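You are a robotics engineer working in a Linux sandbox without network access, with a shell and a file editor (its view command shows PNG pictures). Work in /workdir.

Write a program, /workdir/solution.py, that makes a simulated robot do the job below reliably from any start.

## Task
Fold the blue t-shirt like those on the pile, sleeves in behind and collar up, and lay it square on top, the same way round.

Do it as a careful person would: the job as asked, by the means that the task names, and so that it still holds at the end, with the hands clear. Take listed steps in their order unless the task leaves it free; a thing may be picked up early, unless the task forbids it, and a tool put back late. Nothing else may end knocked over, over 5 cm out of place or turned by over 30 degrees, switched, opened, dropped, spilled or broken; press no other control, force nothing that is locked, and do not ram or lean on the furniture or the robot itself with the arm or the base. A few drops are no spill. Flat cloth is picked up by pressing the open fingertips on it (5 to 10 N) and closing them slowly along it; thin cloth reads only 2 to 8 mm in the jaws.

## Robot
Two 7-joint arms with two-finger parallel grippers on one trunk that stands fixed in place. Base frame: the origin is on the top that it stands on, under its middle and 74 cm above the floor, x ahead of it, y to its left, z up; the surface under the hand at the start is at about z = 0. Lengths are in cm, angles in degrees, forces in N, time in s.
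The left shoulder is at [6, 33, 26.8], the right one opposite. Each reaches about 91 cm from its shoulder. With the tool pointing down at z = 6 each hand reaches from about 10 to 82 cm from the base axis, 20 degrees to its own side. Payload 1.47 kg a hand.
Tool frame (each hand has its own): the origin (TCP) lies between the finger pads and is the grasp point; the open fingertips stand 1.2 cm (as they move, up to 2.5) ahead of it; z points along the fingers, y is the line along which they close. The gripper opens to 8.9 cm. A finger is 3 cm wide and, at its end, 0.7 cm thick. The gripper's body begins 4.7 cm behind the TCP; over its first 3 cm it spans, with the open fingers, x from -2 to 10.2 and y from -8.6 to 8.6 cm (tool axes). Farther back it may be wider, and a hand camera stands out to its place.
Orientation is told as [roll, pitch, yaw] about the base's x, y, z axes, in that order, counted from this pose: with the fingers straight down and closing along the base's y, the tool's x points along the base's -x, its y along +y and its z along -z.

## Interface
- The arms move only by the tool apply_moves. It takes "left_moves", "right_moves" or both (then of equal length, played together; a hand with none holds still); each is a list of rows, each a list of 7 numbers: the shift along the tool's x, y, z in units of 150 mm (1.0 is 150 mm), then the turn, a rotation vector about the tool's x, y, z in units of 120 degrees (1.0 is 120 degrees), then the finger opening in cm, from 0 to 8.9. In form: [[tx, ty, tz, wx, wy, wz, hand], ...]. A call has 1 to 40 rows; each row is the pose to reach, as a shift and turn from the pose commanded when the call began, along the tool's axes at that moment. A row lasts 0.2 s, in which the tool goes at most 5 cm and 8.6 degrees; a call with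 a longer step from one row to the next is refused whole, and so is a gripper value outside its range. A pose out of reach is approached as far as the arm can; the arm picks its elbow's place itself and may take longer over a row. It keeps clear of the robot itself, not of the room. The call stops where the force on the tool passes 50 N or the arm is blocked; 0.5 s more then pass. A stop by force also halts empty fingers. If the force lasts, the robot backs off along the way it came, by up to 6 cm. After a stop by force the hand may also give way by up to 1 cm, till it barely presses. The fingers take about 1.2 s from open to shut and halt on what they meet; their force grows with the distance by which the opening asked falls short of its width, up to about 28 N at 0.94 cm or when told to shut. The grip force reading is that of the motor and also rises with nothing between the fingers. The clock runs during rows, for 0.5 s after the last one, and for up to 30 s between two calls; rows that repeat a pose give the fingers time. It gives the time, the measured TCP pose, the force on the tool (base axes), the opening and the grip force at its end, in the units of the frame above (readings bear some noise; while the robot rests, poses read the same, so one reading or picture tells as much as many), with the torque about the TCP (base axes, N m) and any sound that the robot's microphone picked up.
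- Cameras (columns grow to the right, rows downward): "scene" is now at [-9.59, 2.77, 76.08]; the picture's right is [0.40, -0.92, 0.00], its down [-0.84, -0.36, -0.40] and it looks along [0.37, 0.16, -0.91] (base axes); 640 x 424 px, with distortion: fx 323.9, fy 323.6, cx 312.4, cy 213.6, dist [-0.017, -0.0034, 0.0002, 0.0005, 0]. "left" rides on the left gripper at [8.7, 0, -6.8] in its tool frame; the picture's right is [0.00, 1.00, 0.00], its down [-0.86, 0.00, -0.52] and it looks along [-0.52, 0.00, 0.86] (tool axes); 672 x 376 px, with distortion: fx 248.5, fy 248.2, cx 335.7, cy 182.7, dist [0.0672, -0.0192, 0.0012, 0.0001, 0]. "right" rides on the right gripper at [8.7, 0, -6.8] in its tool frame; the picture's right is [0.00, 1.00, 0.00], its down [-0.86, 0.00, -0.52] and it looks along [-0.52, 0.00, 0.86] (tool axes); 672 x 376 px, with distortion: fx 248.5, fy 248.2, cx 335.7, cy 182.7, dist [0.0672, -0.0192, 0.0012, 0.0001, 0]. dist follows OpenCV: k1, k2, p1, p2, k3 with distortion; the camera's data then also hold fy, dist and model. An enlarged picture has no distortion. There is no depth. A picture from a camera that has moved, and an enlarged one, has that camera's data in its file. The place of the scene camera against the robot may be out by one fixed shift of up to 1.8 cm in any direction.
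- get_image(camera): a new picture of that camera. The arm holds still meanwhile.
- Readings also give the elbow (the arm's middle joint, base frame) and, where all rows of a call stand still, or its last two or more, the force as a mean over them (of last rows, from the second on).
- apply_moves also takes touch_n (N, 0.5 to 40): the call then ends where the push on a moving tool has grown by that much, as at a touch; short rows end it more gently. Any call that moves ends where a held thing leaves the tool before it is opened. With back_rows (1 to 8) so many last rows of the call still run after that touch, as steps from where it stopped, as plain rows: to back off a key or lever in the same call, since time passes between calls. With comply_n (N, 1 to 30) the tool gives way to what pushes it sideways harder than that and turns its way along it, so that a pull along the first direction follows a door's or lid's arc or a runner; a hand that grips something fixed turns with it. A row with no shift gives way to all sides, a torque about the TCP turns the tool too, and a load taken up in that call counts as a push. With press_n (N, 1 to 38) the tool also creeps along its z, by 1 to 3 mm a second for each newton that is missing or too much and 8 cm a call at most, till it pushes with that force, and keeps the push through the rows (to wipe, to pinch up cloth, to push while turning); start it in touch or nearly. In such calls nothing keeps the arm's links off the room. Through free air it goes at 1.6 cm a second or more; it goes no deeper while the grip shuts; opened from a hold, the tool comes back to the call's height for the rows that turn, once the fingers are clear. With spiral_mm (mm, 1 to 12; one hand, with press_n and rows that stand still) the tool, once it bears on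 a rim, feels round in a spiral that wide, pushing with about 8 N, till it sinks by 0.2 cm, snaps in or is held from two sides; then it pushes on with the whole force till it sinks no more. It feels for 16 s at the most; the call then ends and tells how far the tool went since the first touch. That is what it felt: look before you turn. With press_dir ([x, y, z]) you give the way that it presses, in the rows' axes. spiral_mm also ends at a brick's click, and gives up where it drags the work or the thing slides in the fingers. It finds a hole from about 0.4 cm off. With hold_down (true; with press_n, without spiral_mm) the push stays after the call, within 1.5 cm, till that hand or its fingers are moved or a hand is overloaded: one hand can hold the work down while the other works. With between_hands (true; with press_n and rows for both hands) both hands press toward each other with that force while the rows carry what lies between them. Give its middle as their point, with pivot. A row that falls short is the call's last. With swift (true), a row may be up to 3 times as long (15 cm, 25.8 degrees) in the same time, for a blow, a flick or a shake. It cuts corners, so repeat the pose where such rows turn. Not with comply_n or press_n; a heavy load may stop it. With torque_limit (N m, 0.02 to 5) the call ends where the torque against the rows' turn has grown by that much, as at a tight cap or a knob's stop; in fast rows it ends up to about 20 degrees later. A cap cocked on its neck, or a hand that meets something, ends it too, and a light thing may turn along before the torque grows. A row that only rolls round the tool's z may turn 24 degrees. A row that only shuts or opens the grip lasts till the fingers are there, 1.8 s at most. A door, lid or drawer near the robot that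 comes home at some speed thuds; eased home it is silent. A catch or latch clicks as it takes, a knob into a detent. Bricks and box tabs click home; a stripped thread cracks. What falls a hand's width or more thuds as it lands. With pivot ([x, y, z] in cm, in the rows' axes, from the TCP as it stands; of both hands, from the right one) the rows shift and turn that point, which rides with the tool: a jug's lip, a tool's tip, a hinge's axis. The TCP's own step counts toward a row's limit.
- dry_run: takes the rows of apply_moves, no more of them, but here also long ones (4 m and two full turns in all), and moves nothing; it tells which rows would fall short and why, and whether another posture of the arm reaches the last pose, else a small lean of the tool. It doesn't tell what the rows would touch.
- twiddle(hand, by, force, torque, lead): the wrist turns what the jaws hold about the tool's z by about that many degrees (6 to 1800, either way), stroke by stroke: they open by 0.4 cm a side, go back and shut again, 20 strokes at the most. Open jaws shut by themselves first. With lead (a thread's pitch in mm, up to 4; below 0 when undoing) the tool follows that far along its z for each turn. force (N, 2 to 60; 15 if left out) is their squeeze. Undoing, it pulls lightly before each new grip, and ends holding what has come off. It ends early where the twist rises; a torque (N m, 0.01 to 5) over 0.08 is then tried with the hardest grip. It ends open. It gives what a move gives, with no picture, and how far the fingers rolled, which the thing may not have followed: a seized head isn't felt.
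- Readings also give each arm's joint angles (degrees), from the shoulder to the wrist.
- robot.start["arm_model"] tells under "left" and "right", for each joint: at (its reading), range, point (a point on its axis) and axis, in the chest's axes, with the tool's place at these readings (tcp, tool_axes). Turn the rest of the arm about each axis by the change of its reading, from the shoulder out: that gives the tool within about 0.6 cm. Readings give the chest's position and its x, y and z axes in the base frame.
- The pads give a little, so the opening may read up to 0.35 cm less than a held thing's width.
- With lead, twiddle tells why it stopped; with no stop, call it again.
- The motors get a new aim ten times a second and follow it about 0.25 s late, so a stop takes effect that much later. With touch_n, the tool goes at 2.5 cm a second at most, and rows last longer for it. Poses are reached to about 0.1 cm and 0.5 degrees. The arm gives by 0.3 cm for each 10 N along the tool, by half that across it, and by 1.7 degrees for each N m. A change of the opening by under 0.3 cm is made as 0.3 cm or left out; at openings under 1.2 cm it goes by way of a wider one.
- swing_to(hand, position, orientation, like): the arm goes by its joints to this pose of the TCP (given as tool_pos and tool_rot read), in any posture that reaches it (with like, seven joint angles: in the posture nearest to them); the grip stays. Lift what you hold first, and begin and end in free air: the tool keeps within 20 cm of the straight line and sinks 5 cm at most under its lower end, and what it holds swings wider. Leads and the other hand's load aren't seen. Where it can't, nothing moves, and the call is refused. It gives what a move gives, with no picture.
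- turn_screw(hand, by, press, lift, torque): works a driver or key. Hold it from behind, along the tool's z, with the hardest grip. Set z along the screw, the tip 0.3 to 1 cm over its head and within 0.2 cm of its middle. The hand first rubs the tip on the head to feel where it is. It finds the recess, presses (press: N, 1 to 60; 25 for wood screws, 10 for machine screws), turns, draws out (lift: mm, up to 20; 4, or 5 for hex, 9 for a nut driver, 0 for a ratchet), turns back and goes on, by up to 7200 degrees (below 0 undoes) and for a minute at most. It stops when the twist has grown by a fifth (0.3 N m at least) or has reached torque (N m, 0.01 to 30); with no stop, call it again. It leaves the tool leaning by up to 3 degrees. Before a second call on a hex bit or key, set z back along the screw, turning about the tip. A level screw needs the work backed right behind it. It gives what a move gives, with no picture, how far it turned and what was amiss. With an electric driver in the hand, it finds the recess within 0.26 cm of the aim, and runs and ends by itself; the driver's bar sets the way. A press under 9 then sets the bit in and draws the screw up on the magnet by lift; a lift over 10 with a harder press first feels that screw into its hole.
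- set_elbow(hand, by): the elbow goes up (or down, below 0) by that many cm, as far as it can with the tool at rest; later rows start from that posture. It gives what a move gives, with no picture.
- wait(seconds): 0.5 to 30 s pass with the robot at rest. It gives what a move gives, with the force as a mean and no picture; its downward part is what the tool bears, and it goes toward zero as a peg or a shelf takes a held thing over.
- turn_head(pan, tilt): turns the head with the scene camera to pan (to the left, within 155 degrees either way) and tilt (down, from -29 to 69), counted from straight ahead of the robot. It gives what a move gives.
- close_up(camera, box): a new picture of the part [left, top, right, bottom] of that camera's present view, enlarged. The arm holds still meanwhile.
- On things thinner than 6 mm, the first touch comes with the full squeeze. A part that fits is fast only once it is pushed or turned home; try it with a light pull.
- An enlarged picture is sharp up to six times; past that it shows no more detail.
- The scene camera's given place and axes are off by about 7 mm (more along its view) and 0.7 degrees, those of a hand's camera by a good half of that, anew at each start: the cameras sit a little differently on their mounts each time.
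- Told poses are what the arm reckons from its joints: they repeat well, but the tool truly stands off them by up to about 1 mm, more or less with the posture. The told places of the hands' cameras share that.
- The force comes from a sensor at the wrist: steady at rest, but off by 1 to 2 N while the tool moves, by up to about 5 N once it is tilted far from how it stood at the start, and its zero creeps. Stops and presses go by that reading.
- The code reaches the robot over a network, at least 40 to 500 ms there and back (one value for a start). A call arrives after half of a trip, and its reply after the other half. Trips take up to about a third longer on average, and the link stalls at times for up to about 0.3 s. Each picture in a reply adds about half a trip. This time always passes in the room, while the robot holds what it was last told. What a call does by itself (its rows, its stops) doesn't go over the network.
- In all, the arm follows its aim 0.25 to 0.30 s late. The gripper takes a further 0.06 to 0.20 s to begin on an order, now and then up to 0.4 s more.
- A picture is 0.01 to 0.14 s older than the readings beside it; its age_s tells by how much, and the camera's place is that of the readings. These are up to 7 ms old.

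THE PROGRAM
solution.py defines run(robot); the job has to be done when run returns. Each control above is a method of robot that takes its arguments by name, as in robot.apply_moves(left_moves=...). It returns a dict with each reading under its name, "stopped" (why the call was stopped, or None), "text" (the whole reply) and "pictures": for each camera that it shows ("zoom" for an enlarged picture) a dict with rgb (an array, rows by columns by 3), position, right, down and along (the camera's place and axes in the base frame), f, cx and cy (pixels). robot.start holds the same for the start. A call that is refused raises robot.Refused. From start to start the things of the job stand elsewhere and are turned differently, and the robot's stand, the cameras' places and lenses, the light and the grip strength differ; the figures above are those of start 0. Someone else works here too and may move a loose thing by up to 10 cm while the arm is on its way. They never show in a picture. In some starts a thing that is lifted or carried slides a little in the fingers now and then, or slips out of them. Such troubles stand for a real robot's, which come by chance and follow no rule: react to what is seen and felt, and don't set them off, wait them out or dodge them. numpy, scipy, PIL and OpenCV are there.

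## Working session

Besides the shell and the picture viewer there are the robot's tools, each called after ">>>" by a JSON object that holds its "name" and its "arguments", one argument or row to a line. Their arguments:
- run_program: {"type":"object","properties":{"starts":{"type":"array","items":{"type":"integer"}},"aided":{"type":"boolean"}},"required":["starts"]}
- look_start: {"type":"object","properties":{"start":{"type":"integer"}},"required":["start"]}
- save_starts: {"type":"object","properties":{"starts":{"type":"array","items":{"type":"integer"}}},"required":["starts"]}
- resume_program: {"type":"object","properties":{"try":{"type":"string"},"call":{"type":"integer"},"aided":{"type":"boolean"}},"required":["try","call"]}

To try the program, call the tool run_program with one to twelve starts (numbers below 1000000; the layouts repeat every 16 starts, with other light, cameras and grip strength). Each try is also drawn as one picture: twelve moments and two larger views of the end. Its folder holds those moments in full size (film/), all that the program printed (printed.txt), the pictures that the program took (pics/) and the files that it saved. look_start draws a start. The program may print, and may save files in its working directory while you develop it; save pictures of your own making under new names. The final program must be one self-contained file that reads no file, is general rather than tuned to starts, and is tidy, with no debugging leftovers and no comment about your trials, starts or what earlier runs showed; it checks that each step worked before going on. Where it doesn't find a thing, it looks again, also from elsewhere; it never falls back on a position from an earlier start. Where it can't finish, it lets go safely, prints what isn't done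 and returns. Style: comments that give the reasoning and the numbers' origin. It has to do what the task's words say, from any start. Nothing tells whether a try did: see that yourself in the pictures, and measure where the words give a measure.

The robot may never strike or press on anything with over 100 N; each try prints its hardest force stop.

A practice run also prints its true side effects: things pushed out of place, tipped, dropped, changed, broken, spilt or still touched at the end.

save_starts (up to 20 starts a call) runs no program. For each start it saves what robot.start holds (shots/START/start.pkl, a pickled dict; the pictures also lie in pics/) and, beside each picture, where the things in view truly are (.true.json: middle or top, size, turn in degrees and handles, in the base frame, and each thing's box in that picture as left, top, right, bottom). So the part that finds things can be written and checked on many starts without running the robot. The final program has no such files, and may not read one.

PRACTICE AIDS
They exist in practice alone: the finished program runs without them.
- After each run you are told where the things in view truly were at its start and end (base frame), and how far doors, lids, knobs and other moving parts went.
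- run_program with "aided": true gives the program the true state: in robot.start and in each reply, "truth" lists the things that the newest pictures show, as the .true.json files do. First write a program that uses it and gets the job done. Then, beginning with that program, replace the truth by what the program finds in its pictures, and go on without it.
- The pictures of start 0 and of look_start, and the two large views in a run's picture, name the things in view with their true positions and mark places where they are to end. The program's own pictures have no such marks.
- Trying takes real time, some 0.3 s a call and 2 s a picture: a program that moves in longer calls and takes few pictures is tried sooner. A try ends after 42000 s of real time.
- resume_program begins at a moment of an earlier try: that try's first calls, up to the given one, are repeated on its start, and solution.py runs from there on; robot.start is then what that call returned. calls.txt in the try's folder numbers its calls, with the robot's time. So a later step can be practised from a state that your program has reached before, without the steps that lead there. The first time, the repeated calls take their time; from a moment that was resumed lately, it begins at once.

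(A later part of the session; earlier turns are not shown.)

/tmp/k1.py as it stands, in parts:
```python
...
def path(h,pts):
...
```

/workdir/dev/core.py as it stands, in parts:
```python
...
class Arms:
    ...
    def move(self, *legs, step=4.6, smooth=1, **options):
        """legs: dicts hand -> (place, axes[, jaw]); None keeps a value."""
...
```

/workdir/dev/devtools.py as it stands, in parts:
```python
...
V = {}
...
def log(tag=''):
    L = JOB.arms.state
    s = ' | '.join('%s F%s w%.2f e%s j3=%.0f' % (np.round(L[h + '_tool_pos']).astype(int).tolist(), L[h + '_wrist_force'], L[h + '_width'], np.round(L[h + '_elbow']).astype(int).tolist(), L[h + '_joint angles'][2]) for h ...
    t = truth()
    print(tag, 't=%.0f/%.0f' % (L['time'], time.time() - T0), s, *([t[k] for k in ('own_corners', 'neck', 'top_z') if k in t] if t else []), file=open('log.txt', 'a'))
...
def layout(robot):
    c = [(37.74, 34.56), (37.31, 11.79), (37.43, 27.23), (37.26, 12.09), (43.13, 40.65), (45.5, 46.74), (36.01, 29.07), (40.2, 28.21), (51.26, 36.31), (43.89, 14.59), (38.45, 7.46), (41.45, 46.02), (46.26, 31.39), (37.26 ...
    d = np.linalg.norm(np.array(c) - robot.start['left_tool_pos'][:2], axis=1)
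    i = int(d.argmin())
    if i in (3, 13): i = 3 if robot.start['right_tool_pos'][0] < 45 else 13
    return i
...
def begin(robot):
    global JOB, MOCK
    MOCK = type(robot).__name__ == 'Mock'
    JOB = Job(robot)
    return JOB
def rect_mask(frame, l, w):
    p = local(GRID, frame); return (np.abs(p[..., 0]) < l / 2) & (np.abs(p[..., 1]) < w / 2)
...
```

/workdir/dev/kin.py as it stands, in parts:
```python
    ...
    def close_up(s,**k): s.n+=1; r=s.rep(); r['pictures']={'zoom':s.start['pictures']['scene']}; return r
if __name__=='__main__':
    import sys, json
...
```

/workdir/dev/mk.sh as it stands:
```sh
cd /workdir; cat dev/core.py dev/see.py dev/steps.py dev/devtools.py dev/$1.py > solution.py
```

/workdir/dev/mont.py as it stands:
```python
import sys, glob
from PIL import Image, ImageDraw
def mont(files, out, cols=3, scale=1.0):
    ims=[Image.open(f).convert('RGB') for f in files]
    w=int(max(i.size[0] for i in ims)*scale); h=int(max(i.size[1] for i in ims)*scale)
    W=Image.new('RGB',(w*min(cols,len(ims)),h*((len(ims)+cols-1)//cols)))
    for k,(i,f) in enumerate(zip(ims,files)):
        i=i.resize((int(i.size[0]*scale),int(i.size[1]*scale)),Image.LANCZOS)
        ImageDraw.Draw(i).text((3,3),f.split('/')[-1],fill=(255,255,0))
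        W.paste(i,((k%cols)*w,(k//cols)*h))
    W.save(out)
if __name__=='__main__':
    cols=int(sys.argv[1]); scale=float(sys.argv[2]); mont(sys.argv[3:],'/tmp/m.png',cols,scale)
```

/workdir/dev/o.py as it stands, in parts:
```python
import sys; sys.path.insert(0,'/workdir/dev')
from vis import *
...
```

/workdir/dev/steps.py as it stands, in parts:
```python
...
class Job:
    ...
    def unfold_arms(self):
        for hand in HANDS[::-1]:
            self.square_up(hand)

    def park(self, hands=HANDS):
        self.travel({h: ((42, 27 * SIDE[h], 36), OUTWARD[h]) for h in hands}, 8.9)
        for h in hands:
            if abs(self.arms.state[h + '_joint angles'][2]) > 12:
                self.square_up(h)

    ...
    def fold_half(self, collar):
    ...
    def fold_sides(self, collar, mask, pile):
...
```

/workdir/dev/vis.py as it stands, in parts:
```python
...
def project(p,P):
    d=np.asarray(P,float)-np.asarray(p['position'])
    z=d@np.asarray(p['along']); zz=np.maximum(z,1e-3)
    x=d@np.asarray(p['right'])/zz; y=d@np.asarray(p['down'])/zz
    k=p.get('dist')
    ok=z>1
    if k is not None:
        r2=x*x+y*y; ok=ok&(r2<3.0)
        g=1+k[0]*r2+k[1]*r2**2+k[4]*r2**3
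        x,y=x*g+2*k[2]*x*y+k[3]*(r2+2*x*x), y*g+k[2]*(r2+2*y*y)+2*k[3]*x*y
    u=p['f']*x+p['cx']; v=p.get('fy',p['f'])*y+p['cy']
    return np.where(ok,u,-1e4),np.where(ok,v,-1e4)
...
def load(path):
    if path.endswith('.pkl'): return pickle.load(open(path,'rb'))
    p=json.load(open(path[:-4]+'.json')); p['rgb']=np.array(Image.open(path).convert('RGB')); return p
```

```bash
cd /workdir && cat > dev/x8.py <<'E'
_pose = pose
def pose(hand, p, yaw, lean=None):
    q, R = _pose(hand, p, yaw, lean)
    return np.r_[q[:2], max(q[2], 9.5)], R
def run(robot):
    job = begin(robot); n = layout(robot)
    h, top = {0: (-16, 45), 11: (-16, 57), 14: (22, 45), 15: (0, 57), 4: (0, 45), 6: (22, 57)}[n]
    V['top3'] = top
    job.unfold_arms()
    def pinch(spots, *a):
        job.go({h: (*pose(h, (*xy, 10), yaw), 0.0) for h, (xy, yaw) in spots.items()}); log('pinch')
    job.pinch = pinch
    go = job.go
    def soft(*legs, **k):
        why = job.arms.move(*legs, **k)
        if why: print(why, job.arms.state['text'][:300])
    job.go = soft
    guess = job.fold_half(np.array([29, 0, 0]))
    job.park()
    pile = np.array([36 + 0.08 * abs(h), 33 + 0.15 * abs(h), h])
    job.fold_sides(guess, rect_mask(guess + [18, 0, 0], 36.5, 48), pile)
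    job.park(['left']); job.park(); log('end')
E
sh dev/mk.sh x8; python3 dev/kin.py 0 | cut -c1-130
```

```text
   mock call 11 left err=0 ang=0 ex=11 ey=42 j4=94 j4m=71 j6=99 j7=59 j5=12 gap=14 [28. 39. 44.] [55. 43. 33.] GAP
   mock call 11 right err=0 ang=0 ex=-5 ey=26 j4=157 j4m=58 j6=67 j7=73 j5=51 gap=14 [28. 39. 44.] [32. 50. 33.] GAP
sim time 52.00000000000001
```

>>> {"name": "run_program", "arguments": {
  "starts": [0,11,14,15,4,6]
}}

```text
start 0: the program ran to its end; ended at 53 s after 18 calls; force stops 0; side effects: none; picture: runs/016_start0/film.png
truly, at the start (base frame, cm): blue t-shirt middle [29.4, 14.8, 0.8], its own corners (two of the hem, then the upper outer ends) [[41.3, -8.5, 1.6], [46.5, 27.2, 1.6], [20.6, 43.6, 0.3], [17.8, 2.8, 0.9]], the middle of its top edge [10.5, 13.8, 0.6], 55% lying open
truly, at the end (base frame, cm): blue t-shirt middle [29.4, 14.8, 0.8], its own corners (two of the hem, then the upper outer ends) [[41.3, -8.5, 1.6], [46.5, 27.2, 1.6], [20.6, 43.6, 0.3], [17.8, 2.8, 0.9]], the middle of its top edge [10.5, 13.8, 0.6], 55% lying open

start 11: the program ran to its end; ended at 51 s after 16 calls; force stops 0; side effects: none; picture: runs/016_start11/film.png
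truly, at the start (base frame, cm): blue t-shirt middle [33.7, 19.1, 0.8], its own corners (two of the hem, then the upper outer ends) [[49.0, -2.1, 1.6], [48.8, 33.9, 1.6], [20.8, 46.3, 0.3], [24.1, 5.5, 0.9]], the middle of its top edge [15.2, 15.3, 0.6], 55% lying open
truly, at the end (base frame, cm): blue t-shirt middle [33.7, 19.1, 0.8], its own corners (two of the hem, then the upper outer ends) [[49.0, -2.1, 1.6], [48.8, 33.9, 1.6], [20.8, 46.3, 0.3], [24.1, 5.5, 0.9]], the middle of its top edge [15.2, 15.3, 0.6], 55% lying open

start 14: the program ran to its end; ended at 57 s after 17 calls; force stops 0; side effects: none; picture: runs/016_start14/film.png
truly, at the start (base frame, cm): blue t-shirt middle [31.8, 17.0, 0.8], its own corners (two of the hem, then the upper outer ends) [[48.0, -3.5, 1.6], [46.3, 32.5, 1.6], [17.7, 43.7, 0.3], [22.8, 3.0, 0.9]], the middle of its top edge [13.4, 12.4, 0.6], 55% lying open
truly, at the end (base frame, cm): blue t-shirt middle [31.8, 17.0, 0.8], its own corners (two of the hem, then the upper outer ends) [[48.0, -3.5, 1.6], [46.3, 32.5, 1.6], [17.7, 43.7, 0.3], [22.8, 3.0, 0.9]], the middle of its top edge [13.4, 12.4, 0.6], 55% lying open

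start 15: the program ran to its end; ended at 53 s after 16 calls; force stops 0; side effects: none; picture: runs/016_start15/film.png
truly, at the start (base frame, cm): blue t-shirt middle [35.0, 10.7, 0.8], its own corners (two of the hem, then the upper outer ends) [[51.3, -9.7, 1.6], [49.4, 26.2, 1.6], [20.8, 37.3, 0.3], [26.0, -3.3, 0.9]], the middle of its top edge [16.7, 6.1, 0.6], 55% lying open; folded blue t-shirt middle [36.6, 67.6, 2.9], turned 80.0 degrees; folded blue t-shirt middle [35.1, 67.5, 0.9], turned 78.0 degrees
truly, at the end (base frame, cm): blue t-shirt middle [35.0, 10.7, 0.8], its own corners (two of the hem, then the upper outer ends) [[51.3, -9.7, 1.6], [49.4, 26.2, 1.6], [20.8, 37.3, 0.3], [26.0, -3.3, 0.9]], the middle of its top edge [16.7, 6.1, 0.6], 55% lying open

start 4: the program ran to its end; ended at 52 s after 17 calls; force stops 0; side effects: none; picture: runs/016_start4/film.png
truly, at the start (base frame, cm): blue t-shirt middle [33.6, 11.5, 0.8], its own corners (two of the hem, then the upper outer ends) [[52.2, -6.9, 1.6], [46.1, 28.6, 1.6], [16.4, 36.3, 0.3], [26.3, -3.4, 0.9]], the middle of its top edge [15.9, 4.8, 0.6], 55% lying open; folded blue t-shirt middle [31.3, 64.1, 2.9], turned 95.0 degrees; folded blue t-shirt middle [29.8, 63.0, 0.9], turned 93.0 degrees
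truly, at the end (base frame, cm): blue t-shirt middle [33.6, 11.5, 0.8], its own corners (two of the hem, then the upper outer ends) [[52.2, -6.9, 1.6], [46.1, 28.6, 1.6], [16.4, 36.3, 0.3], [26.3, -3.4, 0.9]], the middle of its top edge [15.9, 4.8, 0.6], 55% lying open

start 6: the program ran to its end; ended at 57 s after 17 calls; force stops 0; side effects: none; picture: runs/016_start6/film.png
truly, at the start (base frame, cm): blue t-shirt middle [35.1, 8.6, 0.8], its own corners (two of the hem, then the upper outer ends) [[53.8, -9.8, 1.6], [47.5, 25.7, 1.6], [17.8, 33.2, 0.3], [27.9, -6.5, 0.9]], the middle of its top edge [17.5, 1.7, 0.6], 55% lying open
truly, at the end (base frame, cm): blue t-shirt middle [35.1, 8.6, 0.8], its own corners (two of the hem, then the upper outer ends) [[53.8, -9.8, 1.6], [47.5, 25.7, 1.6], [17.8, 33.2, 0.3], [27.9, -6.5, 0.9]], the middle of its top edge [17.5, 1.7, 0.6], 55% lying open
```

```bash
cd /workdir && cat runs/016_start*/printed.txt | head; cut -c1-200 runs/016_start0/log.txt; sh dev/mk.sh x7
```

```text
pinch t=10/12 [37, 20, 10] F[-0.3, 0.2, -0.3] w0.00 e[4, 34, 57] j3=-2 | [37, -20, 10] F[-0.1, -0.3, -0.2] w0.00 e[4, -34, 56] j3=-2
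hung t=16/20 [23, 9, 65] F[-0.8, 0.2, 0.1] w0.00 e[0, 36, 56] j3=10 | [23, -29, 65] F[0.2, -0.2, -0.2] w0.00 e[6, -34, 57] j3=-5
laid t=22/33 [24, 9, 10] F[-0.7, 0.5, 0.0] w0.00 e[8, 31, 57] j3=9 | [24, -29, 9] F[0.1, -0.1, -0.1] w0.00 e[0, -37, 56] j3=-14
grips [ 16.5 -10.    0. ] L=36.0 t=27/41 [42, 27, 36] F[-0.4, 0.2, 0.0] w8.87 e[0, 33, 56] j3=3 | [42, -27, 36] F[0.0, 0.0, 0.2] w8.87 e[0, -33, 56] j3=3
pinch t=32/49 [49, -24, 10] F[-0.6, -0.3, 0.0] w0.31 e[24, 15, 42] j3=20 | [25, -24, 10] F[0.0, -0.1, 0.0] w0.00 e[2, -35, 56] j3=-3
far t=38/60 [56, 43, 33] F[-0.6, 0.1, 0.3] w0.00 e[14, 35, 56] j3=0 | [31, 50, 33] F[1.5, -0.5, 0.6] w0.00 e[13, -7, 40] j3=-0
laid t=41/65 [48, 18, 10] F[-0.9, 0.2, -0.4] w0.00 e[18, 28, 54] j3=20 | [24, 25, 9] F[0.4, 0.0, 0.2] w0.00 e[11, -16, 51] j3=4
end t=53/78 [42, 27, 36] F[-1.0, 0.2, -0.2] w8.87 e[0, 33, 56] j3=3 | [42, -27, 36] F[0.0, -0.1, 0.1] w8.87 e[0, -34, 56] j3=2
```

>>> {"name": "run_program", "arguments": {
  "starts": [0,1,2,3,4,5,8,14],
  "aided": true
}}

```text
start 0: the program ran to its end; ended at 174 s after 81 calls; force stops 0; side effects: none; picture: runs/017_start0/film.png
truly, at the start (base frame, cm): blue t-shirt middle [29.4, 14.8, 0.8], its own corners (two of the hem, then the upper outer ends) [[41.3, -8.5, 1.6], [46.5, 27.2, 1.6], [20.6, 43.6, 0.3], [17.8, 2.8, 0.9]], the middle of its top edge [10.5, 13.8, 0.6], 55% lying open
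truly, at the end (base frame, cm): blue t-shirt middle [28.2, 74.5, 5.4], its own corners (two of the hem, then the upper outer ends) [[18.8, 72.1, 4.7], [14.9, 81.8, 4.4], [19.4, 69.8, 4.0], [25.2, 66.4, 4.8]], the middle of its top edge [13.5, 80.0, 4.1], 26% lying open; folded blue t-shirt middle [27.0, 75.0, 2.9], turned 78.0 degrees; folded blue t-shirt middle [26.1, 75.3, 0.9], turned 77.0 degrees

start 1: the program ran to its end; ended at 177 s after 77 calls; force stops 0; side effects: none; picture: runs/017_start1/film.png
truly, at the start (base frame, cm): blue t-shirt middle [27.6, -5.7, 0.8], its own corners (two of the hem, then the upper outer ends) [[46.4, -23.9, 1.6], [39.9, 11.5, 1.6], [10.1, 18.8, 0.3], [20.5, -20.8, 0.9]], the middle of its top edge [10.0, -12.7, 0.6], 55% lying open
truly, at the end (base frame, cm): blue t-shirt middle [19.5, 57.5, 5.4], its own corners (two of the hem, then the upper outer ends) [[14.1, 53.0, 6.8], [5.3, 65.3, 4.4], [12.3, 56.6, 4.0], [12.6, 58.6, 5.7]], the middle of its top edge [6.2, 58.8, 4.1], 28% lying open; folded blue t-shirt middle [19.4, 56.7, 2.9], turned 91.0 degrees

start 2: the program ran to its end; ended at 168 s after 78 calls; force stops 0; side effects: none; picture: runs/017_start2/film.png
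truly, at the start (base frame, cm): blue t-shirt middle [31.8, 4.5, 0.8], its own corners (two of the hem, then the upper outer ends) [[49.5, -14.8, 1.6], [45.1, 21.0, 1.6], [15.7, 30.0, 0.3], [23.8, -10.1, 0.9]], the middle of its top edge [13.8, -1.4, 0.6], 55% lying open; folded blue t-shirt middle [23.0, 59.2, 2.9], turned 85.0 degrees
truly, at the end (base frame, cm): blue t-shirt middle [24.8, 58.0, 5.2], its own corners (two of the hem, then the upper outer ends) [[18.7, 54.1, 5.0], [10.8, 62.1, 4.2], [13.4, 53.2, 4.0], [18.9, 61.9, 4.9]], the middle of its top edge [10.9, 61.5, 4.8], 26% lying open; folded blue t-shirt middle [24.1, 58.7, 2.9], turned 88.0 degrees; folded blue t-shirt middle [23.2, 59.2, 0.9], turned 86.0 degrees

start 3: the program ran to its end; ended at 167 s after 63 calls; force stops 0; side effects: none; picture: runs/017_start3/film.png
truly, at the start (base frame, cm): blue t-shirt middle [30.1, -3.5, 0.8], its own corners (two of the hem, then the upper outer ends) [[51.4, -18.8, 1.6], [39.8, 15.4, 1.6], [9.2, 18.2, 0.3], [25.3, -19.4, 0.9]], the middle of its top edge [13.7, -13.0, 0.6], 55% lying open
truly, at the end (base frame, cm): blue t-shirt middle [40.1, 52.4, 5.4], its own corners (two of the hem, then the upper outer ends) [[27.9, 51.3, 4.1], [32.1, 50.1, 4.2], [33.7, 49.7, 4.0], [34.1, 55.6, 5.0]], the middle of its top edge [21.9, 53.0, 4.1], 26% lying open; folded blue t-shirt middle [37.3, 56.6, 2.9], turned 88.0 degrees; folded blue t-shirt middle [35.6, 56.9, 0.9], turned 86.0 degrees

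start 4: the program crashed; ended at 106 s after 49 calls; force stops 0; side effects: staff pile was pushed out of place; picture: runs/017_start4/film.png
truly, at the start (base frame, cm): blue t-shirt middle [33.6, 11.5, 0.8], its own corners (two of the hem, then the upper outer ends) [[52.2, -6.9, 1.6], [46.1, 28.6, 1.6], [16.4, 36.3, 0.3], [26.3, -3.4, 0.9]], the middle of its top edge [15.9, 4.8, 0.6], 55% lying open; folded blue t-shirt middle [31.3, 64.1, 2.9], turned 95.0 degrees; folded blue t-shirt middle [29.8, 63.0, 0.9], turned 93.0 degrees
truly, at the end (base frame, cm): blue t-shirt middle [33.6, -10.1, 1.1], its own corners (two of the hem, then the upper outer ends) [[27.9, -30.6, 0.2], [29.1, 13.2, 0.2], [31.7, 7.6, 0.9], [30.8, -30.6, 0.4]], the middle of its top edge [14.0, -11.0, 0.2], 49% lying open
Traceback (most recent call last):
  File "solution.py", line 489, in run
    job.fold_sides(collar, mask, pile)
    ~~~~~~~~~~~~~~^^^^^^^^^^^^^^^^^^^^
  File "solution.py", line 394, in fold_sides
    self.travel({'right': ((spots['right'][0] + 2, spots['right'][1] - 2, 16), 180), 'left': ((spots['left'][0] - 3, spots['left'][1] + 8, 18), 180)})
    ~~~~~~~~~~~^^^^^^^^^^^^^^^^^^^^^^^^^^^^^^^^^^^^^^^^^^^^^^^^^^^^^^^^^^^^^^^^^^^^^^^^^^^^^^^^^^^^^^^^^^^^^^^^^^^^^^^^^^^^^^^^^^^^^^^^^^^^^^^^^^^^^^^
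  File "solution.py", line 259, in travel
    self.go({h: (*pose(h, (arms.at(h) + g[0]) / 2, (arms.yaw(h) + g[1]) / 2), jaw) for h, g in goals.items()},
    ~~~~~~~^^^^^^^^^^^^^^^^^^^^^^^^^^^^^^^^^^^^^^^^^^^^^^^^^^^^^^^^^^^^^^^^^^^^^^^^^^^^^^^^^^^^^^^^^^^^^^^^^^^
  File "solution.py", line 254, in go
    raise Trouble('a move ended early: ' + why + ' '.join(l for l in self.arms.state['text'].split('\n') if 'out of reach' in l))
<run_path>.Trouble: a move ended early: out of reachleft hand out of reach, approached as far as the arm can: row 13 (row 13: the arm would meet the other arm; short by 0.6 cm and 1.0 degrees)

start 5: the program ran to its end; ended at 163 s after 77 calls; force stops 0; side effects: none; picture: runs/017_start5/film.png
truly, at the start (base frame, cm): blue t-shirt middle [33.3, 12.5, 0.8], its own corners (two of the hem, then the upper outer ends) [[50.9, -6.9, 1.6], [46.6, 28.9, 1.6], [17.4, 38.1, 0.3], [25.2, -2.1, 0.9]], the middle of its top edge [15.3, 6.6, 0.6], 55% lying open; folded blue t-shirt middle [31.6, 62.3, 2.9], turned 85.0 degrees; folded blue t-shirt middle [29.9, 62.6, 0.9], turned 82.0 degrees
truly, at the end (base frame, cm): blue t-shirt middle [34.4, 59.4, 5.3], its own corners (two of the hem, then the upper outer ends) [[27.0, 50.8, 5.1], [23.1, 60.5, 4.7], [25.2, 57.2, 4.0], [27.4, 61.9, 5.3]], the middle of its top edge [19.8, 61.0, 4.1], 26% lying open; folded blue t-shirt middle [32.2, 63.0, 2.9], turned 92.0 degrees; folded blue t-shirt middle [31.4, 61.9, 0.9], turned 90.0 degrees

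start 8: the program ran to its end; ended at 158 s after 78 calls; force stops 0; side effects: none; picture: runs/017_start8/film.png
truly, at the start (base frame, cm): blue t-shirt middle [31.7, -3.1, 0.8], its own corners (two of the hem, then the upper outer ends) [[46.4, -24.8, 1.6], [47.3, 11.2, 1.6], [19.6, 24.4, 0.3], [21.7, -16.4, 0.9]], the middle of its top edge [13.1, -6.4, 0.6], 55% lying open; folded blue t-shirt middle [22.3, 58.4, 2.9], turned 108.0 degrees
truly, at the end (base frame, cm): blue t-shirt middle [25.1, 54.1, 5.3], its own corners (two of the hem, then the upper outer ends) [[18.4, 44.1, 5.0], [9.2, 49.9, 4.8], [20.9, 43.7, 4.0], [18.7, 51.7, 5.5]], the middle of its top edge [11.6, 46.4, 4.1], 26% lying open; folded blue t-shirt middle [24.6, 53.9, 2.9], turned 127.0 degrees; folded blue t-shirt middle [24.5, 54.1, 0.9], turned 126.0 degrees

start 14: the program ran to its end; ended at 172 s after 80 calls; force stops 0; side effects: none; picture: runs/017_start14/film.png
truly, at the start (base frame, cm): blue t-shirt middle [31.8, 17.0, 0.8], its own corners (two of the hem, then the upper outer ends) [[48.0, -3.5, 1.6], [46.3, 32.5, 1.6], [17.7, 43.7, 0.3], [22.8, 3.0, 0.9]], the middle of its top edge [13.4, 12.4, 0.6], 55% lying open
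truly, at the end (base frame, cm): blue t-shirt middle [33.8, 67.8, 5.4], its own corners (two of the hem, then the upper outer ends) [[32.4, 56.8, 5.8], [31.9, 57.8, 4.5], [30.1, 52.8, 4.0], [26.9, 67.3, 4.9]], the middle of its top edge [17.1, 60.0, 4.3], 26% lying open; folded blue t-shirt middle [30.0, 67.2, 2.9], turned 122.0 degrees; folded blue t-shirt middle [29.7, 67.5, 0.9], turned 121.0 degrees
```

```bash
cd /workdir; ls runs/017_start0/pics | grep png | tr '\n' ' '; echo; for s in 0 1 2 3 5 8 14; do echo "== $s"; grep -E "^(home|via|goal|placed \[|end \[)" runs/017_start$s/log.txt | cut -c1-150; grep -E "^(collar|grips)" runs/017_start$s/log.txt | cut -c1-45; done
```

```text
000_left.png 000_right.png 000_scene.png 006_left.png 007_right.png 017_left.png 018_right.png 025_scene.png 031_left.png 032_right.png 033_zoom.png 035_left.png 038_left.png 049_left.png 060_left.png 063_left.png 064_right.png 074_scene.png 084_left.png 085_zoom.png 086_zoom.png 103_left.png 104_zoom.png 
== 0
home [ 26.9  75.3 -16.2] 34.9 27.6 [([26.3, 74.7], 74.0), ([24.9, 74.0], 71.0)]
via [37.3 74. ] got [ 38.   73.9 -14.8] 35.1 27.6 [([37.6, 73.3], 75.0), ([36.1, 72.7], 72.0)]
goal [37.3 35.4] got [ 36.9  36.3 -12.3] 34.9 27.7 [([36.3, 35.7], 77.0), ([34.8, 36.1], 75.0)]
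placed [ 37.   35.9 -14.7] 34.9 29.4 [([36.3, 35.7], 77.0), ([34.8, 36.1], 75.0)]
end [ 27.8  75.2 -13.9] 34.3 29.3 [([27.0, 75.0], 78.0), ([26.1, 75.3], 77.0)]
collar [30.6 -0.4  2. ] 0.21 t=32/451 [42, 27
collar [ 16.4 -11.    0.9] 0.16 t=104/977 [42
grips [ 16.4 -11.    0.9] L=33.2 t=106/979 [4
== 1
home [18.9 57.3 -7.8] 35.4 28.2 [([18.9, 57.6], 82.0)]
via [36.6 55.2] got [37.1 55.9 -5.5] 35.5 28.1 [([37.1, 55.9], 84.0), ([35.6, 56.1], 81.0)]
goal [36.6 34.2] got [37.4 34.3 -1.1] 35.4 28.3 [([37.4, 34.1], 87.0), ([35.8, 34.8], 85.0)]
placed [36.6 35.2  0. ] 36.0 32.2 [([37.4, 34.1], 87.0), ([35.8, 34.8], 85.0)]
end [18.3 57.  -2.1] 38.5 30.8 [([19.4, 56.7], 91.0)]
collar [28.6  0.5  1.3] 0.27 t=36/658 [42, 27
collar [16.4 -9.4 -3.4] 0.36 t=109/1118 [42, 
grips [16.4 -9.4 -3.4] L=35.2 t=111/1121 [42,
== 2
home [23.7 58.9 -5.1] 34.7 27.6 [([23.0, 59.2], 85.0), ([21.3, 59.6], 83.0)]
via [36.4 57.4] got [37.3 57.6 -3.5] 34.8 27.6 [([36.7, 58.0], 87.0), ([35.2, 58.1], 84.0)]
goal [36.4 33.8] got [36.5 32.6 -2.9] 35.0 28.6 [([36.1, 33.7], 89.0), ([34.7, 34.2], 87.0)]
placed [36.5 32.5 -3. ] 34.8 28.4 [([36.1, 33.7], 89.0), ([34.7, 34.2], 87.0)]
end [24.5 57.9 -3. ] 34.6 28.5 [([24.1, 58.7], 88.0), ([23.2, 59.2], 86.0)]
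collar [29.7  0.3  0.7] 0.21 t=33/440 [42, 27
collar [16.9 -9.2 -2.4] 0.35 t=106/1044 [42, 
grips [16.9 -9.2 -2.4] L=34.2 t=107/1047 [42,
== 3
home [36.9 56.2 -4.2] 35.2 27.9 [([37.1, 55.6], 85.0), ([35.5, 55.9], 83.0)]
goal [36.3 33.6] got [36.9 29.1 -1.1] 35.0 38.2 [([37.1, 33.6], 89.0), ([35.4, 34.1], 86.0)]
placed [37.3 31.7 -2.3] 35.3 32.0 [([37.1, 33.5], 89.0), ([35.4, 34.1], 86.0)]
end [37.1 55.6 -5.6] 35.3 31.5 [([37.3, 56.6], 88.0), ([35.6, 56.9], 86.0)]
collar [29.6 -1.1  0.6] 0.17 t=37/455 [42, 27
collar [19.  -9.8 -1.7] 0.20 t=101/1031 [42, 
grips [19.  -9.8 -1.7] L=33.8 t=105/1035 [42,
== 5
home [32.  62.7 -4.8] 35.0 27.6 [([31.6, 62.3], 85.0), ([29.9, 62.6], 82.0)]
via [36.4 62.2] got [37.3 62.8 -2.1] 34.9 27.6 [([36.9, 62.4], 87.0), ([35.2, 62.5], 84.0)]
goal [36.4 33.7] got [37.4 29.   0. ] 35.0 37.8 [([36.9, 33.6], 90.0), ([35.2, 34.0], 88.0)]
placed [38.2 31.8  0. ] 35.8 31.7 [([36.9, 33.6], 90.0), ([35.2, 34.0], 88.0)]
end [33.6 61.6  2.3] 35.4 30.6 [([32.2, 63.0], 92.0), ([31.4, 61.9], 90.0)]
collar [29.8  1.2 -2.6] 0.17 t=29/415 [42, 27
collar [ 16.1 -11.2   0.7] 0.10 t=101/1002 [4
grips [ 16.1 -11.2   0.7] L=36.0 t=103/1004 [
== 8
home [22.7 58.7 17.7] 35.1 27.8 [([22.3, 58.4], 108.0)]
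via [37.4 56.9] got [37.4 60.  25.3] 35.5 27.9 [([37.2, 59.8], 116.0), ([36.4, 59.7], 113.0)]
goal [37.4 35.7] got [39.4 36.5 28.4] 35.3 28.1 [([39.1, 36.2], 118.0), ([38.4, 37.0], 116.0)]
placed [39.  36.7 27.1] 34.6 29.4 [([39.1, 36.2], 118.0), ([38.4, 37.0], 116.0)]
end [24.7 54.2 33.7] 35.4 29.0 [([24.6, 53.9], 127.0), ([24.5, 54.1], 126.0)]
collar [29.2  1.1 -0.3] 0.17 t=30/446 [42, 27
collar [ 18.9 -10.6   0.7] 0.23 t=98/1049 [42
grips [ 18.9 -10.6   0.7] L=34.0 t=100/1051 [
== 14
home [28.  70.8 21.9] 34.7 27.4 [([27.2, 70.3], 112.0), ([26.2, 70.0], 109.0)]
via [37.8 69.7] got [38.4 71.6 25.3] 34.9 27.4 [([37.7, 71.1], 116.0), ([36.9, 71.0], 113.0)]
goal [37.8 36.3] got [40.2 37.9 28.6] 34.7 27.6 [([39.6, 37.1], 118.0), ([38.9, 37.9], 116.0)]
placed [41.8 37.8 26.6] 38.3 27.6 [([39.6, 37.1], 118.0), ([38.9, 37.9], 116.0)]
end [32.4 68.4 33.2] 37.9 27.4 [([30.0, 67.2], 122.0), ([29.7, 67.5], 121.0)]
collar [29.7  0.6 -1.8] 0.19 t=33/527 [42, 27
collar [ 15.9 -12.    0.4] 0.09 t=106/1080 [4
grips [ 15.9 -12.    0.4] L=35.0 t=108/1083 [
```

View /workdir/runs/017_start0/film.png

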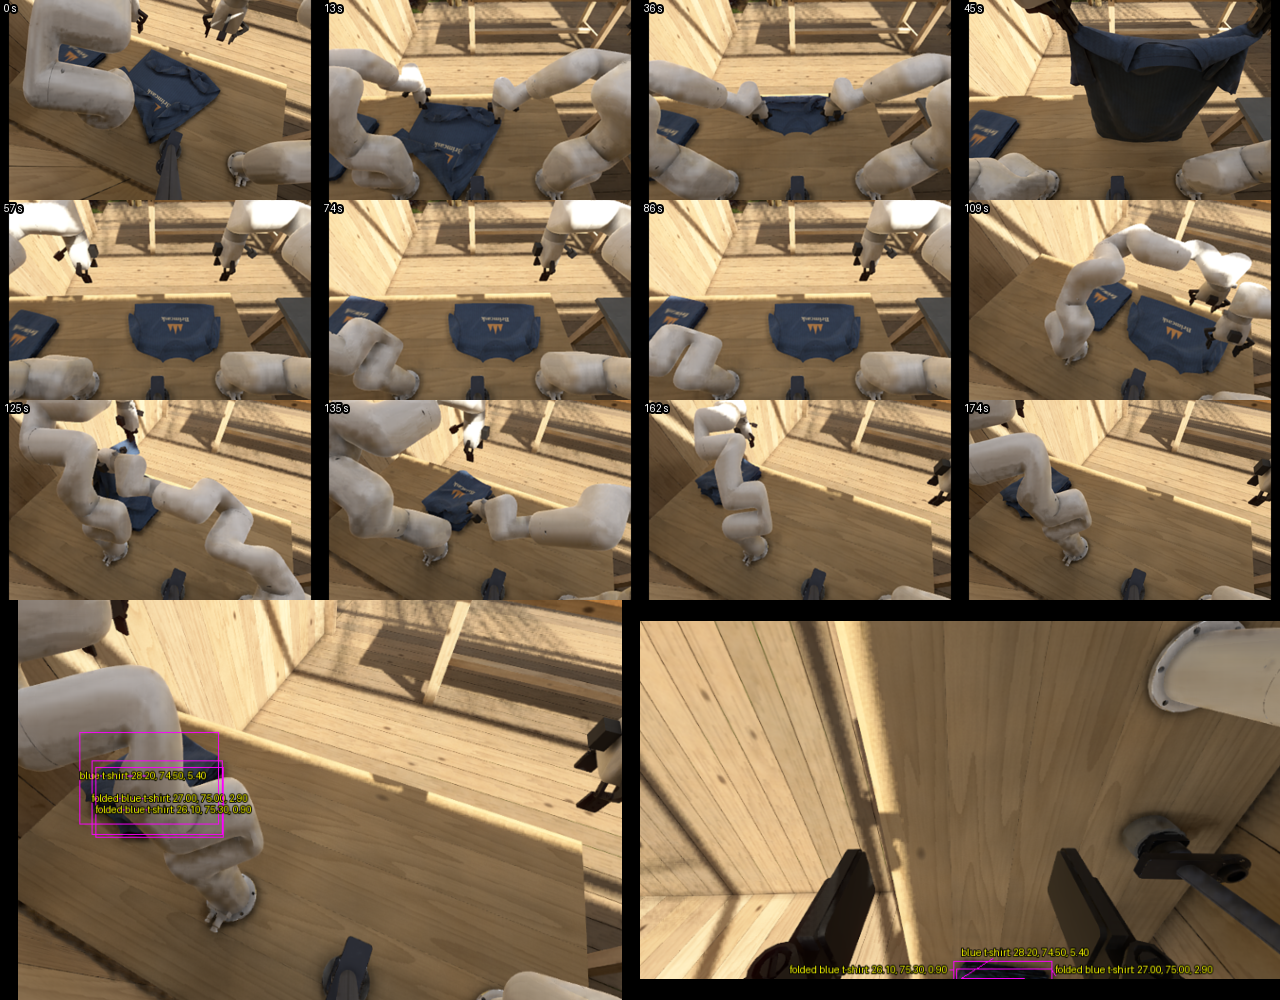

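```bash
cd /workdir && rm -f /tmp/m.png; python3 dev/mont.py 4 0.5 $(for s in 0 1 2 3 4 5 8 14; do ls runs/017_start$s/pics/*_zoom.png | head -1; done); cp /tmp/m.png /tmp/m1.png; rm /tmp/m.png; python3 dev/mont.py 4 0.62 $(for s in 0 1 2 3 5 8 14; do ls runs/017_start$s/pics/*_zoom.png | tail -1; done); python3 -c "
from PIL import Image; print(Image.open('/tmp/m.png').size, Image.open('/tmp/m1.png').size)"
```

```text
(1664, 468) (1280, 422)
```

View /tmp/m1.png

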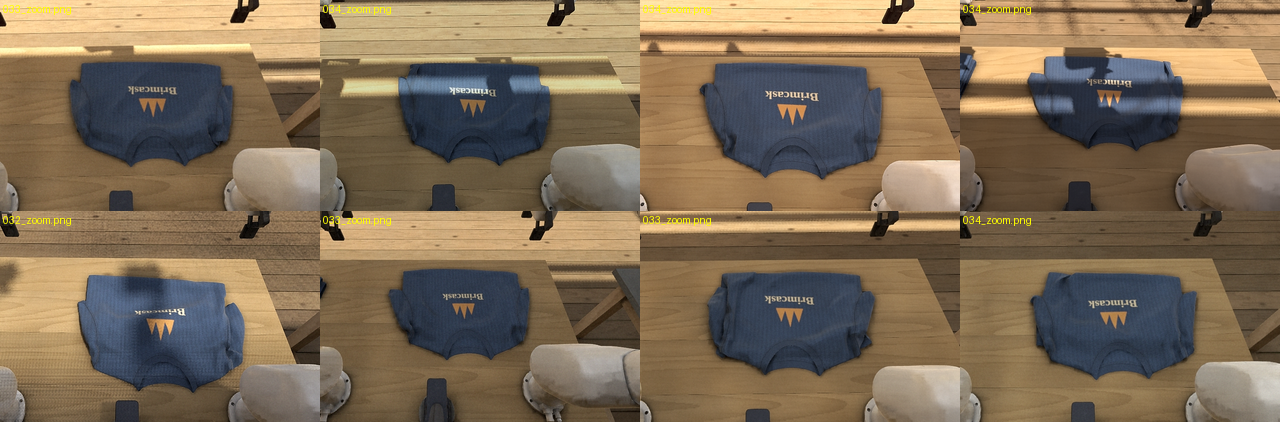

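View /tmp/m.png

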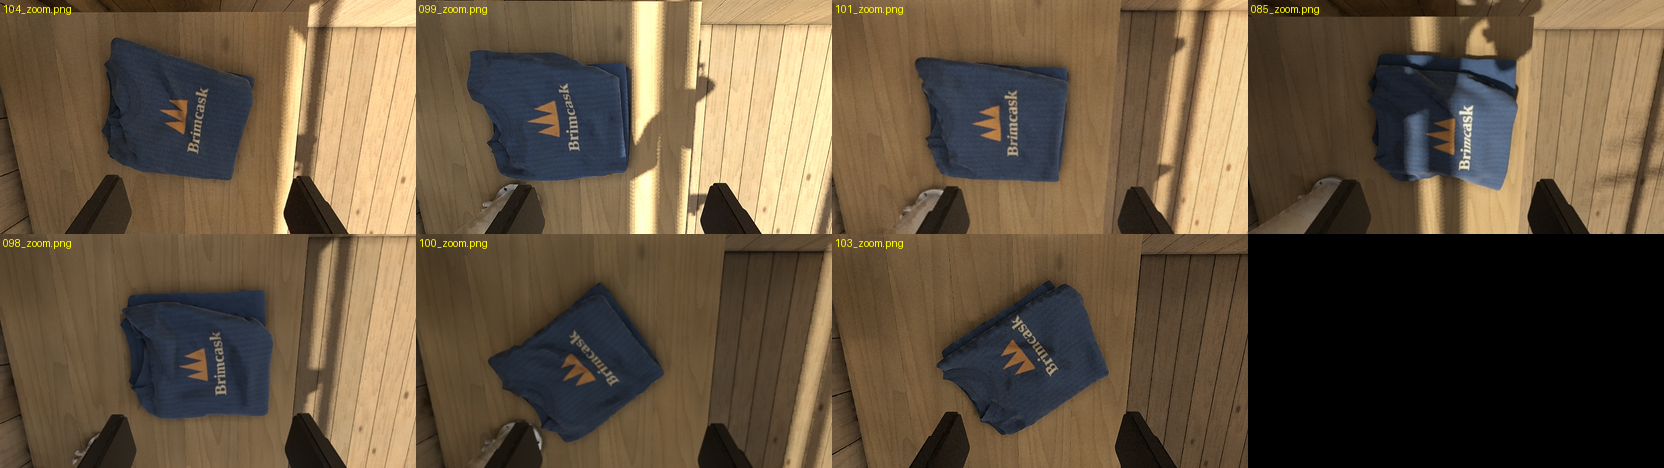

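```bash
cd /workdir
ls runs/017_start0 runs/017_start0/pics | grep -v png | tr '\n' ' '; echo; python3 -c "
import json
d=json.load(open('shots/2/pics/000_scene.true.json'))
for t in d['things']: print(t)
print({k:v for k,v in d.items() if k!='things'})"; for s in 0 2 8; do grep -E "^(placed t|laid|far|pinch|hung)" runs/017_start$s/log.txt | cut -c1-330 | tail -6; done
```

```text
runs/017_start0: calls.txt film log.txt pics printed.txt solution.py  runs/017_start0/pics: 000_left.json 000_right.json 000_scene.json 006_left.json 007_right.json 017_left.json 018_right.json 025_scene.json 031_left.json 032_right.json 033_zoom.json 035_left.json 038_left.json 049_left.json 060_left.json 063_left.json 064_right.json 074_scene.json 084_left.json 085_zoom.json 086_zoom.json 103_left.json 104_zoom.json 
{'name': 'blue t-shirt', 'centre': [31.8, 4.5, 0.8], 'corners': [[49.7, 27.6, 1.4], [15.8, 32.7, 0.3], [3.8, -8.3, 1.2], [50.2, -21.3, 1.0]], 'top_z': 4.4, 'own_corners': [[49.5, -14.8, 1.6], [45.1, 21.0, 1.6], [15.7, 30.0, 0.3], [23.8, -10.1, 0.9]], 'lies_open': 0.55, 'neck': [13.8, -1.4, 0.6], 'box': [198, 122, 436, 320]}
{'name': 'folded blue t-shirt', 'centre': [23.0, 59.2, 2.9], 'size': [28.6, 37.2, 2.0], 'yaw': 85.0, 'tilt': 0, 'foot_top_z': [2.0, 3.9], 'box': [32, 118, 180, 225]}
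{'time_s': 0.0}
hung t=45/693 [24, 9, 65] F[-0.9, -0.1, -0.7] w0.37 e[0, 35, 56] j3=10 | [23, -29, 65] F[-0.2, 0.2, -0.2] w0.43 e[6, -33, 57] j3=1 [[27.3, -32.9, 5.2], [31.4, 10.3, 4.5], [22.1, 9.6, 51.1], [23.5, -24.8, 51.1]] [19.7, -10.4, 57.1] 64.5
laid t=52/851 [24, 9, 4] F[-1.1, -0.2, 0.5] w0.37 e[12, 28, 56] j3=12 | [24, -29, 4] F[-0.2, 0.3, 2.0] w0.43 e[6, -34, 57] j3=-6 [[26.6, -32.8, 0.2], [29.3, 10.5, 0.2], [34.1, 10.2, 0.5], [32.2, -27.2, 1.7]] [17.6, -10.5, 0.2] 3.6
pinch t=119/1154 [47, -25, 3] F[-1.5, 0.3, 7.7] w0.71 e[24, 11, 36] j3=17 | [25, -25, 3] F[0.4, 1.1, 7.8] w0.65 e[2, -34, 56] j3=-0 [[26.5, -32.3, 0.2], [30.0, 9.0, 0.2], [35.0, 8.6, 0.5], [32.3, -26.0, 1.6]] [18.0, -12.0, 0.2] 3.6
far t=125/1297 [53, 46, 32] F[-0.7, 0.0, -0.5] w0.71 e[12, 34, 56] j3=-4 | [32, 51, 32] F[1.1, -0.7, 0.0] w0.47 e[14, -7, 39] j3=4 [[32.7, 51.8, 23.2], [24.6, 43.3, 4.1], [28.8, 30.5, 4.0], [39.3, 49.1, 29.0]] [27.6, 54.8, 17.9] 32.3
laid t=129/1410 [48, 21, 7] F[0.3, 0.1, 1.7] w0.68 e[19, 28, 53] j3=18 | [26, 25, 8] F[1.1, 0.6, 2.4] w0.47 e[13, -16, 50] j3=12 [[28.2, 32.7, 4.4], [24.3, 42.5, 4.4], [28.8, 30.5, 4.0], [34.5, 27.1, 4.8]] [23.0, 40.9, 4.1] 8.7
placed t=143/1479 [41, 34, 44] F[-0.7, -0.1, -0.3] w8.87 e[1, 29, 56] j3=22 | [42, -27, 36] F[-0.3, -0.2, 0.3] w8.83 e[0, -33, 56] j3=2 [[28.2, 32.9, 4.7], [24.3, 42.5, 4.4], [28.8, 30.5, 4.0], [34.5, 27.1, 4.8]] [22.9, 40.8, 4.1] 8.6
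hung t=49/802 [23, 9, 65] F[0.3, -0.2, -0.8] w0.40 e[0, 35, 56] j3=12 | [24, -29, 65] F[-0.2, 0.3, -0.9] w0.36 e[6, -33, 57] j3=-1 [[32.2, -29.3, 5.3], [31.3, 10.0, 5.3], [23.4, 6.7, 49.5], [23.6, -27.2, 49.3]] [19.4, -9.1, 56.9] 64.8
laid t=56/924 [24, 9, 4] F[0.3, -0.4, 0.9] w0.40 e[12, 28, 56] j3=14 | [24, -29, 4] F[0.0, 0.8, 0.9] w0.36 e[6, -34, 57] j3=-10 [[29.8, -30.0, 0.4], [28.8, 10.4, 0.1], [35.6, 7.5, 1.3], [33.7, -27.6, 0.6]] [17.4, -8.9, 0.2] 3.5
pinch t=117/1151 [48, -25, 3] F[-0.3, -0.7, 7.3] w0.72 e[24, 11, 36] j3=17 | [26, -24, 3] F[-0.3, -1.0, 7.9] w0.60 e[3, -34, 56] j3=-0 [[29.6, -28.9, 0.7], [29.4, 9.4, 0.2], [36.3, 6.1, 1.0], [34.0, -26.3, 0.5]] [17.5, -10.3, 0.2] 3.3
far t=123/1311 [52, 45, 33] F[-0.3, 0.1, -0.2] w0.68 e[10, 34, 56] j3=-4 | [30, 46, 33] F[-1.0, 0.2, -0.5] w0.48 e[14, -11, 46] j3=14 [[32.7, 47.4, 24.6], [23.0, 37.9, 5.7], [25.6, 28.0, 4.2], [31.5, 45.7, 13.5]] [22.4, 46.1, 20.2] 32.8
laid t=126/1407 [50, 19, 8] F[-0.6, 0.7, 0.4] w0.64 e[22, 27, 51] j3=18 | [29, 20, 8] F[-0.8, 1.2, 1.2] w0.48 e[13, -18, 52] j3=12 [[30.9, 28.9, 5.1], [22.8, 36.8, 4.2], [25.5, 28.0, 4.0], [30.9, 36.7, 4.9]] [22.9, 36.3, 4.7] 9.1
placed t=139/1474 [40, 33, 44] F[-0.1, 0.2, -0.5] w8.88 e[0, 28, 56] j3=24 | [42, -27, 36] F[-0.4, 0.1, -0.2] w8.84 e[0, -34, 56] j3=2 [[30.9, 29.0, 5.0], [22.8, 36.8, 4.2], [25.5, 28.0, 4.0], [30.9, 36.8, 4.9]] [22.9, 36.3, 4.8] 9.0
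hung t=46/802 [23, 9, 65] F[0.1, -0.7, -1.0] w0.44 e[0, 35, 56] j3=12 | [23, -29, 65] F[0.3, 0.4, -0.9] w0.41 e[6, -33, 57] j3=-1 [[29.9, -32.3, 5.3], [25.7, 12.0, 3.8], [19.8, 9.3, 49.3], [24.4, -27.8, 48.8]] [18.8, -10.0, 58.6] 64.2
laid t=53/929 [27, 9, 4] F[-1.0, -1.0, 2.3] w0.44 e[14, 28, 55] j3=13 | [27, -29, 4] F[-0.4, 0.3, 3.4] w0.41 e[9, -33, 56] j3=-9 [[27.4, -34.3, 0.2], [24.7, 11.0, 0.1], [36.8, 14.6, 0.1], [38.3, -27.7, 0.5]] [20.3, -9.7, 0.8] 4.5
pinch t=109/1146 [49, -25, 3] F[-0.3, 0.4, 7.9] w0.70 e[24, 11, 36] j3=16 | [28, -25, 3] F[1.0, 0.9, 7.4] w0.59 e[4, -34, 56] j3=-2 [[26.7, -32.5, 0.2], [24.3, 9.4, 0.2], [36.8, 14.6, 0.1], [38.7, -26.7, 0.5]] [19.8, -11.4, 0.2] 4.4
far t=115/1315 [45, 54, 31] F[-0.4, -0.4, -0.4] w0.67 e[7, 34, 56] j3=-12 | [26, 44, 31] F[2.3, -1.4, 0.9] w0.55 e[16, -12, 45] j3=2 [[22.0, 45.5, 22.6], [23.1, 35.1, 5.1], [33.8, 26.7, 4.6], [29.0, 47.6, 15.0]] [18.7, 44.2, 17.6] 31.4
laid t=118/1407 [57, 31, 8] F[-0.6, 1.1, 0.9] w0.67 e[27, 29, 47] j3=3 | [38, 21, 8] F[1.0, 0.3, 2.7] w0.55 e[17, -15, 48] j3=-13 [[31.4, 27.4, 5.2], [23.2, 34.6, 4.8], [33.8, 26.6, 4.0], [32.9, 34.8, 5.6]] [25.1, 30.8, 4.1] 8.5
placed t=130/1471 [41, 35, 44] F[0.0, 0.0, 0.3] w8.84 e[1, 29, 56] j3=21 | [42, -27, 36] F[0.3, -0.4, 0.5] w8.88 e[0, -34, 56] j3=2 [[31.3, 27.5, 5.0], [23.2, 34.7, 4.8], [33.7, 26.6, 4.0], [32.8, 34.9, 5.5]] [25.0, 30.8, 4.1] 8.4
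```

```bash
cd /workdir && cat > dev/ev.py <<'E'
"""ev.py run starts... : the placed picture in the true pile's frame, with the true outline"""
import sys, glob, re; sys.path.insert(0,'/workdir/dev')
from vis import *
def frame_view(p, fr, z, s=11, U=25, Vv=20):
    us=U-(np.arange(2*U*s)+.5)/s; vs=Vv-(np.arange(2*Vv*s)+.5)/s
    u,v=np.meshgrid(us,vs,indexing='ij'); a=np.radians(fr[2])
    P=np.stack([fr[0]+u*np.cos(a)-v*np.sin(a), fr[1]+u*np.sin(a)+v*np.cos(a), np.full_like(u,z)],-1)
    x,y=project(p,P); im=cv2.remap(p['rgb'],x.astype('f4'),y.astype('f4'),cv2.INTER_CUBIC)
    im=(255*(im/255.)**0.7).astype('u1')
    for (l,w,c) in ((18.6,14.3,(255,0,0)),):
        cv2.rectangle(im,(int((Vv-w)*s),int((U-l)*s)),(int((Vv+w)*s),int((U+l)*s)),c,1)
    return im
if __name__=='__main__':
    run=sys.argv[1]; which=sys.argv[2]; ims=[]
    for st in sys.argv[3:]:
        d=f'runs/{run}_start{st}'
        lines=[l for l in open(d+'/log.txt') if l.startswith(which+' [')]
        if not lines: continue
        m=re.search(r'\(\[([-\d.]+), ([-\d.]+)\], ([-\d.]+)\)',lines[-1]); fr=[float(m[1]),float(m[2]),float(m[3])-90]
        zs=[f for f in sorted(glob.glob(d+'/pics/*_zoom.png')) if load(f)['position'][0]>15]
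        im=frame_view(load(zs[-1 if which=='end' else 0]),fr,5.5)
        cv2.putText(im,st,(5,18),0,.6,(255,255,255),2); ims.append(im)
    cols=4
    while len(ims)%cols: ims.append(ims[0]*0)
    Image.fromarray(np.vstack([np.hstack(ims[i:i+cols]) for i in range(0,len(ims),cols)])).save('/tmp/m.png')
E
rm -f /tmp/m.png; python3 dev/ev.py 017 placed 0 1 2 3 5 8 14
```

```text
(no output)
```

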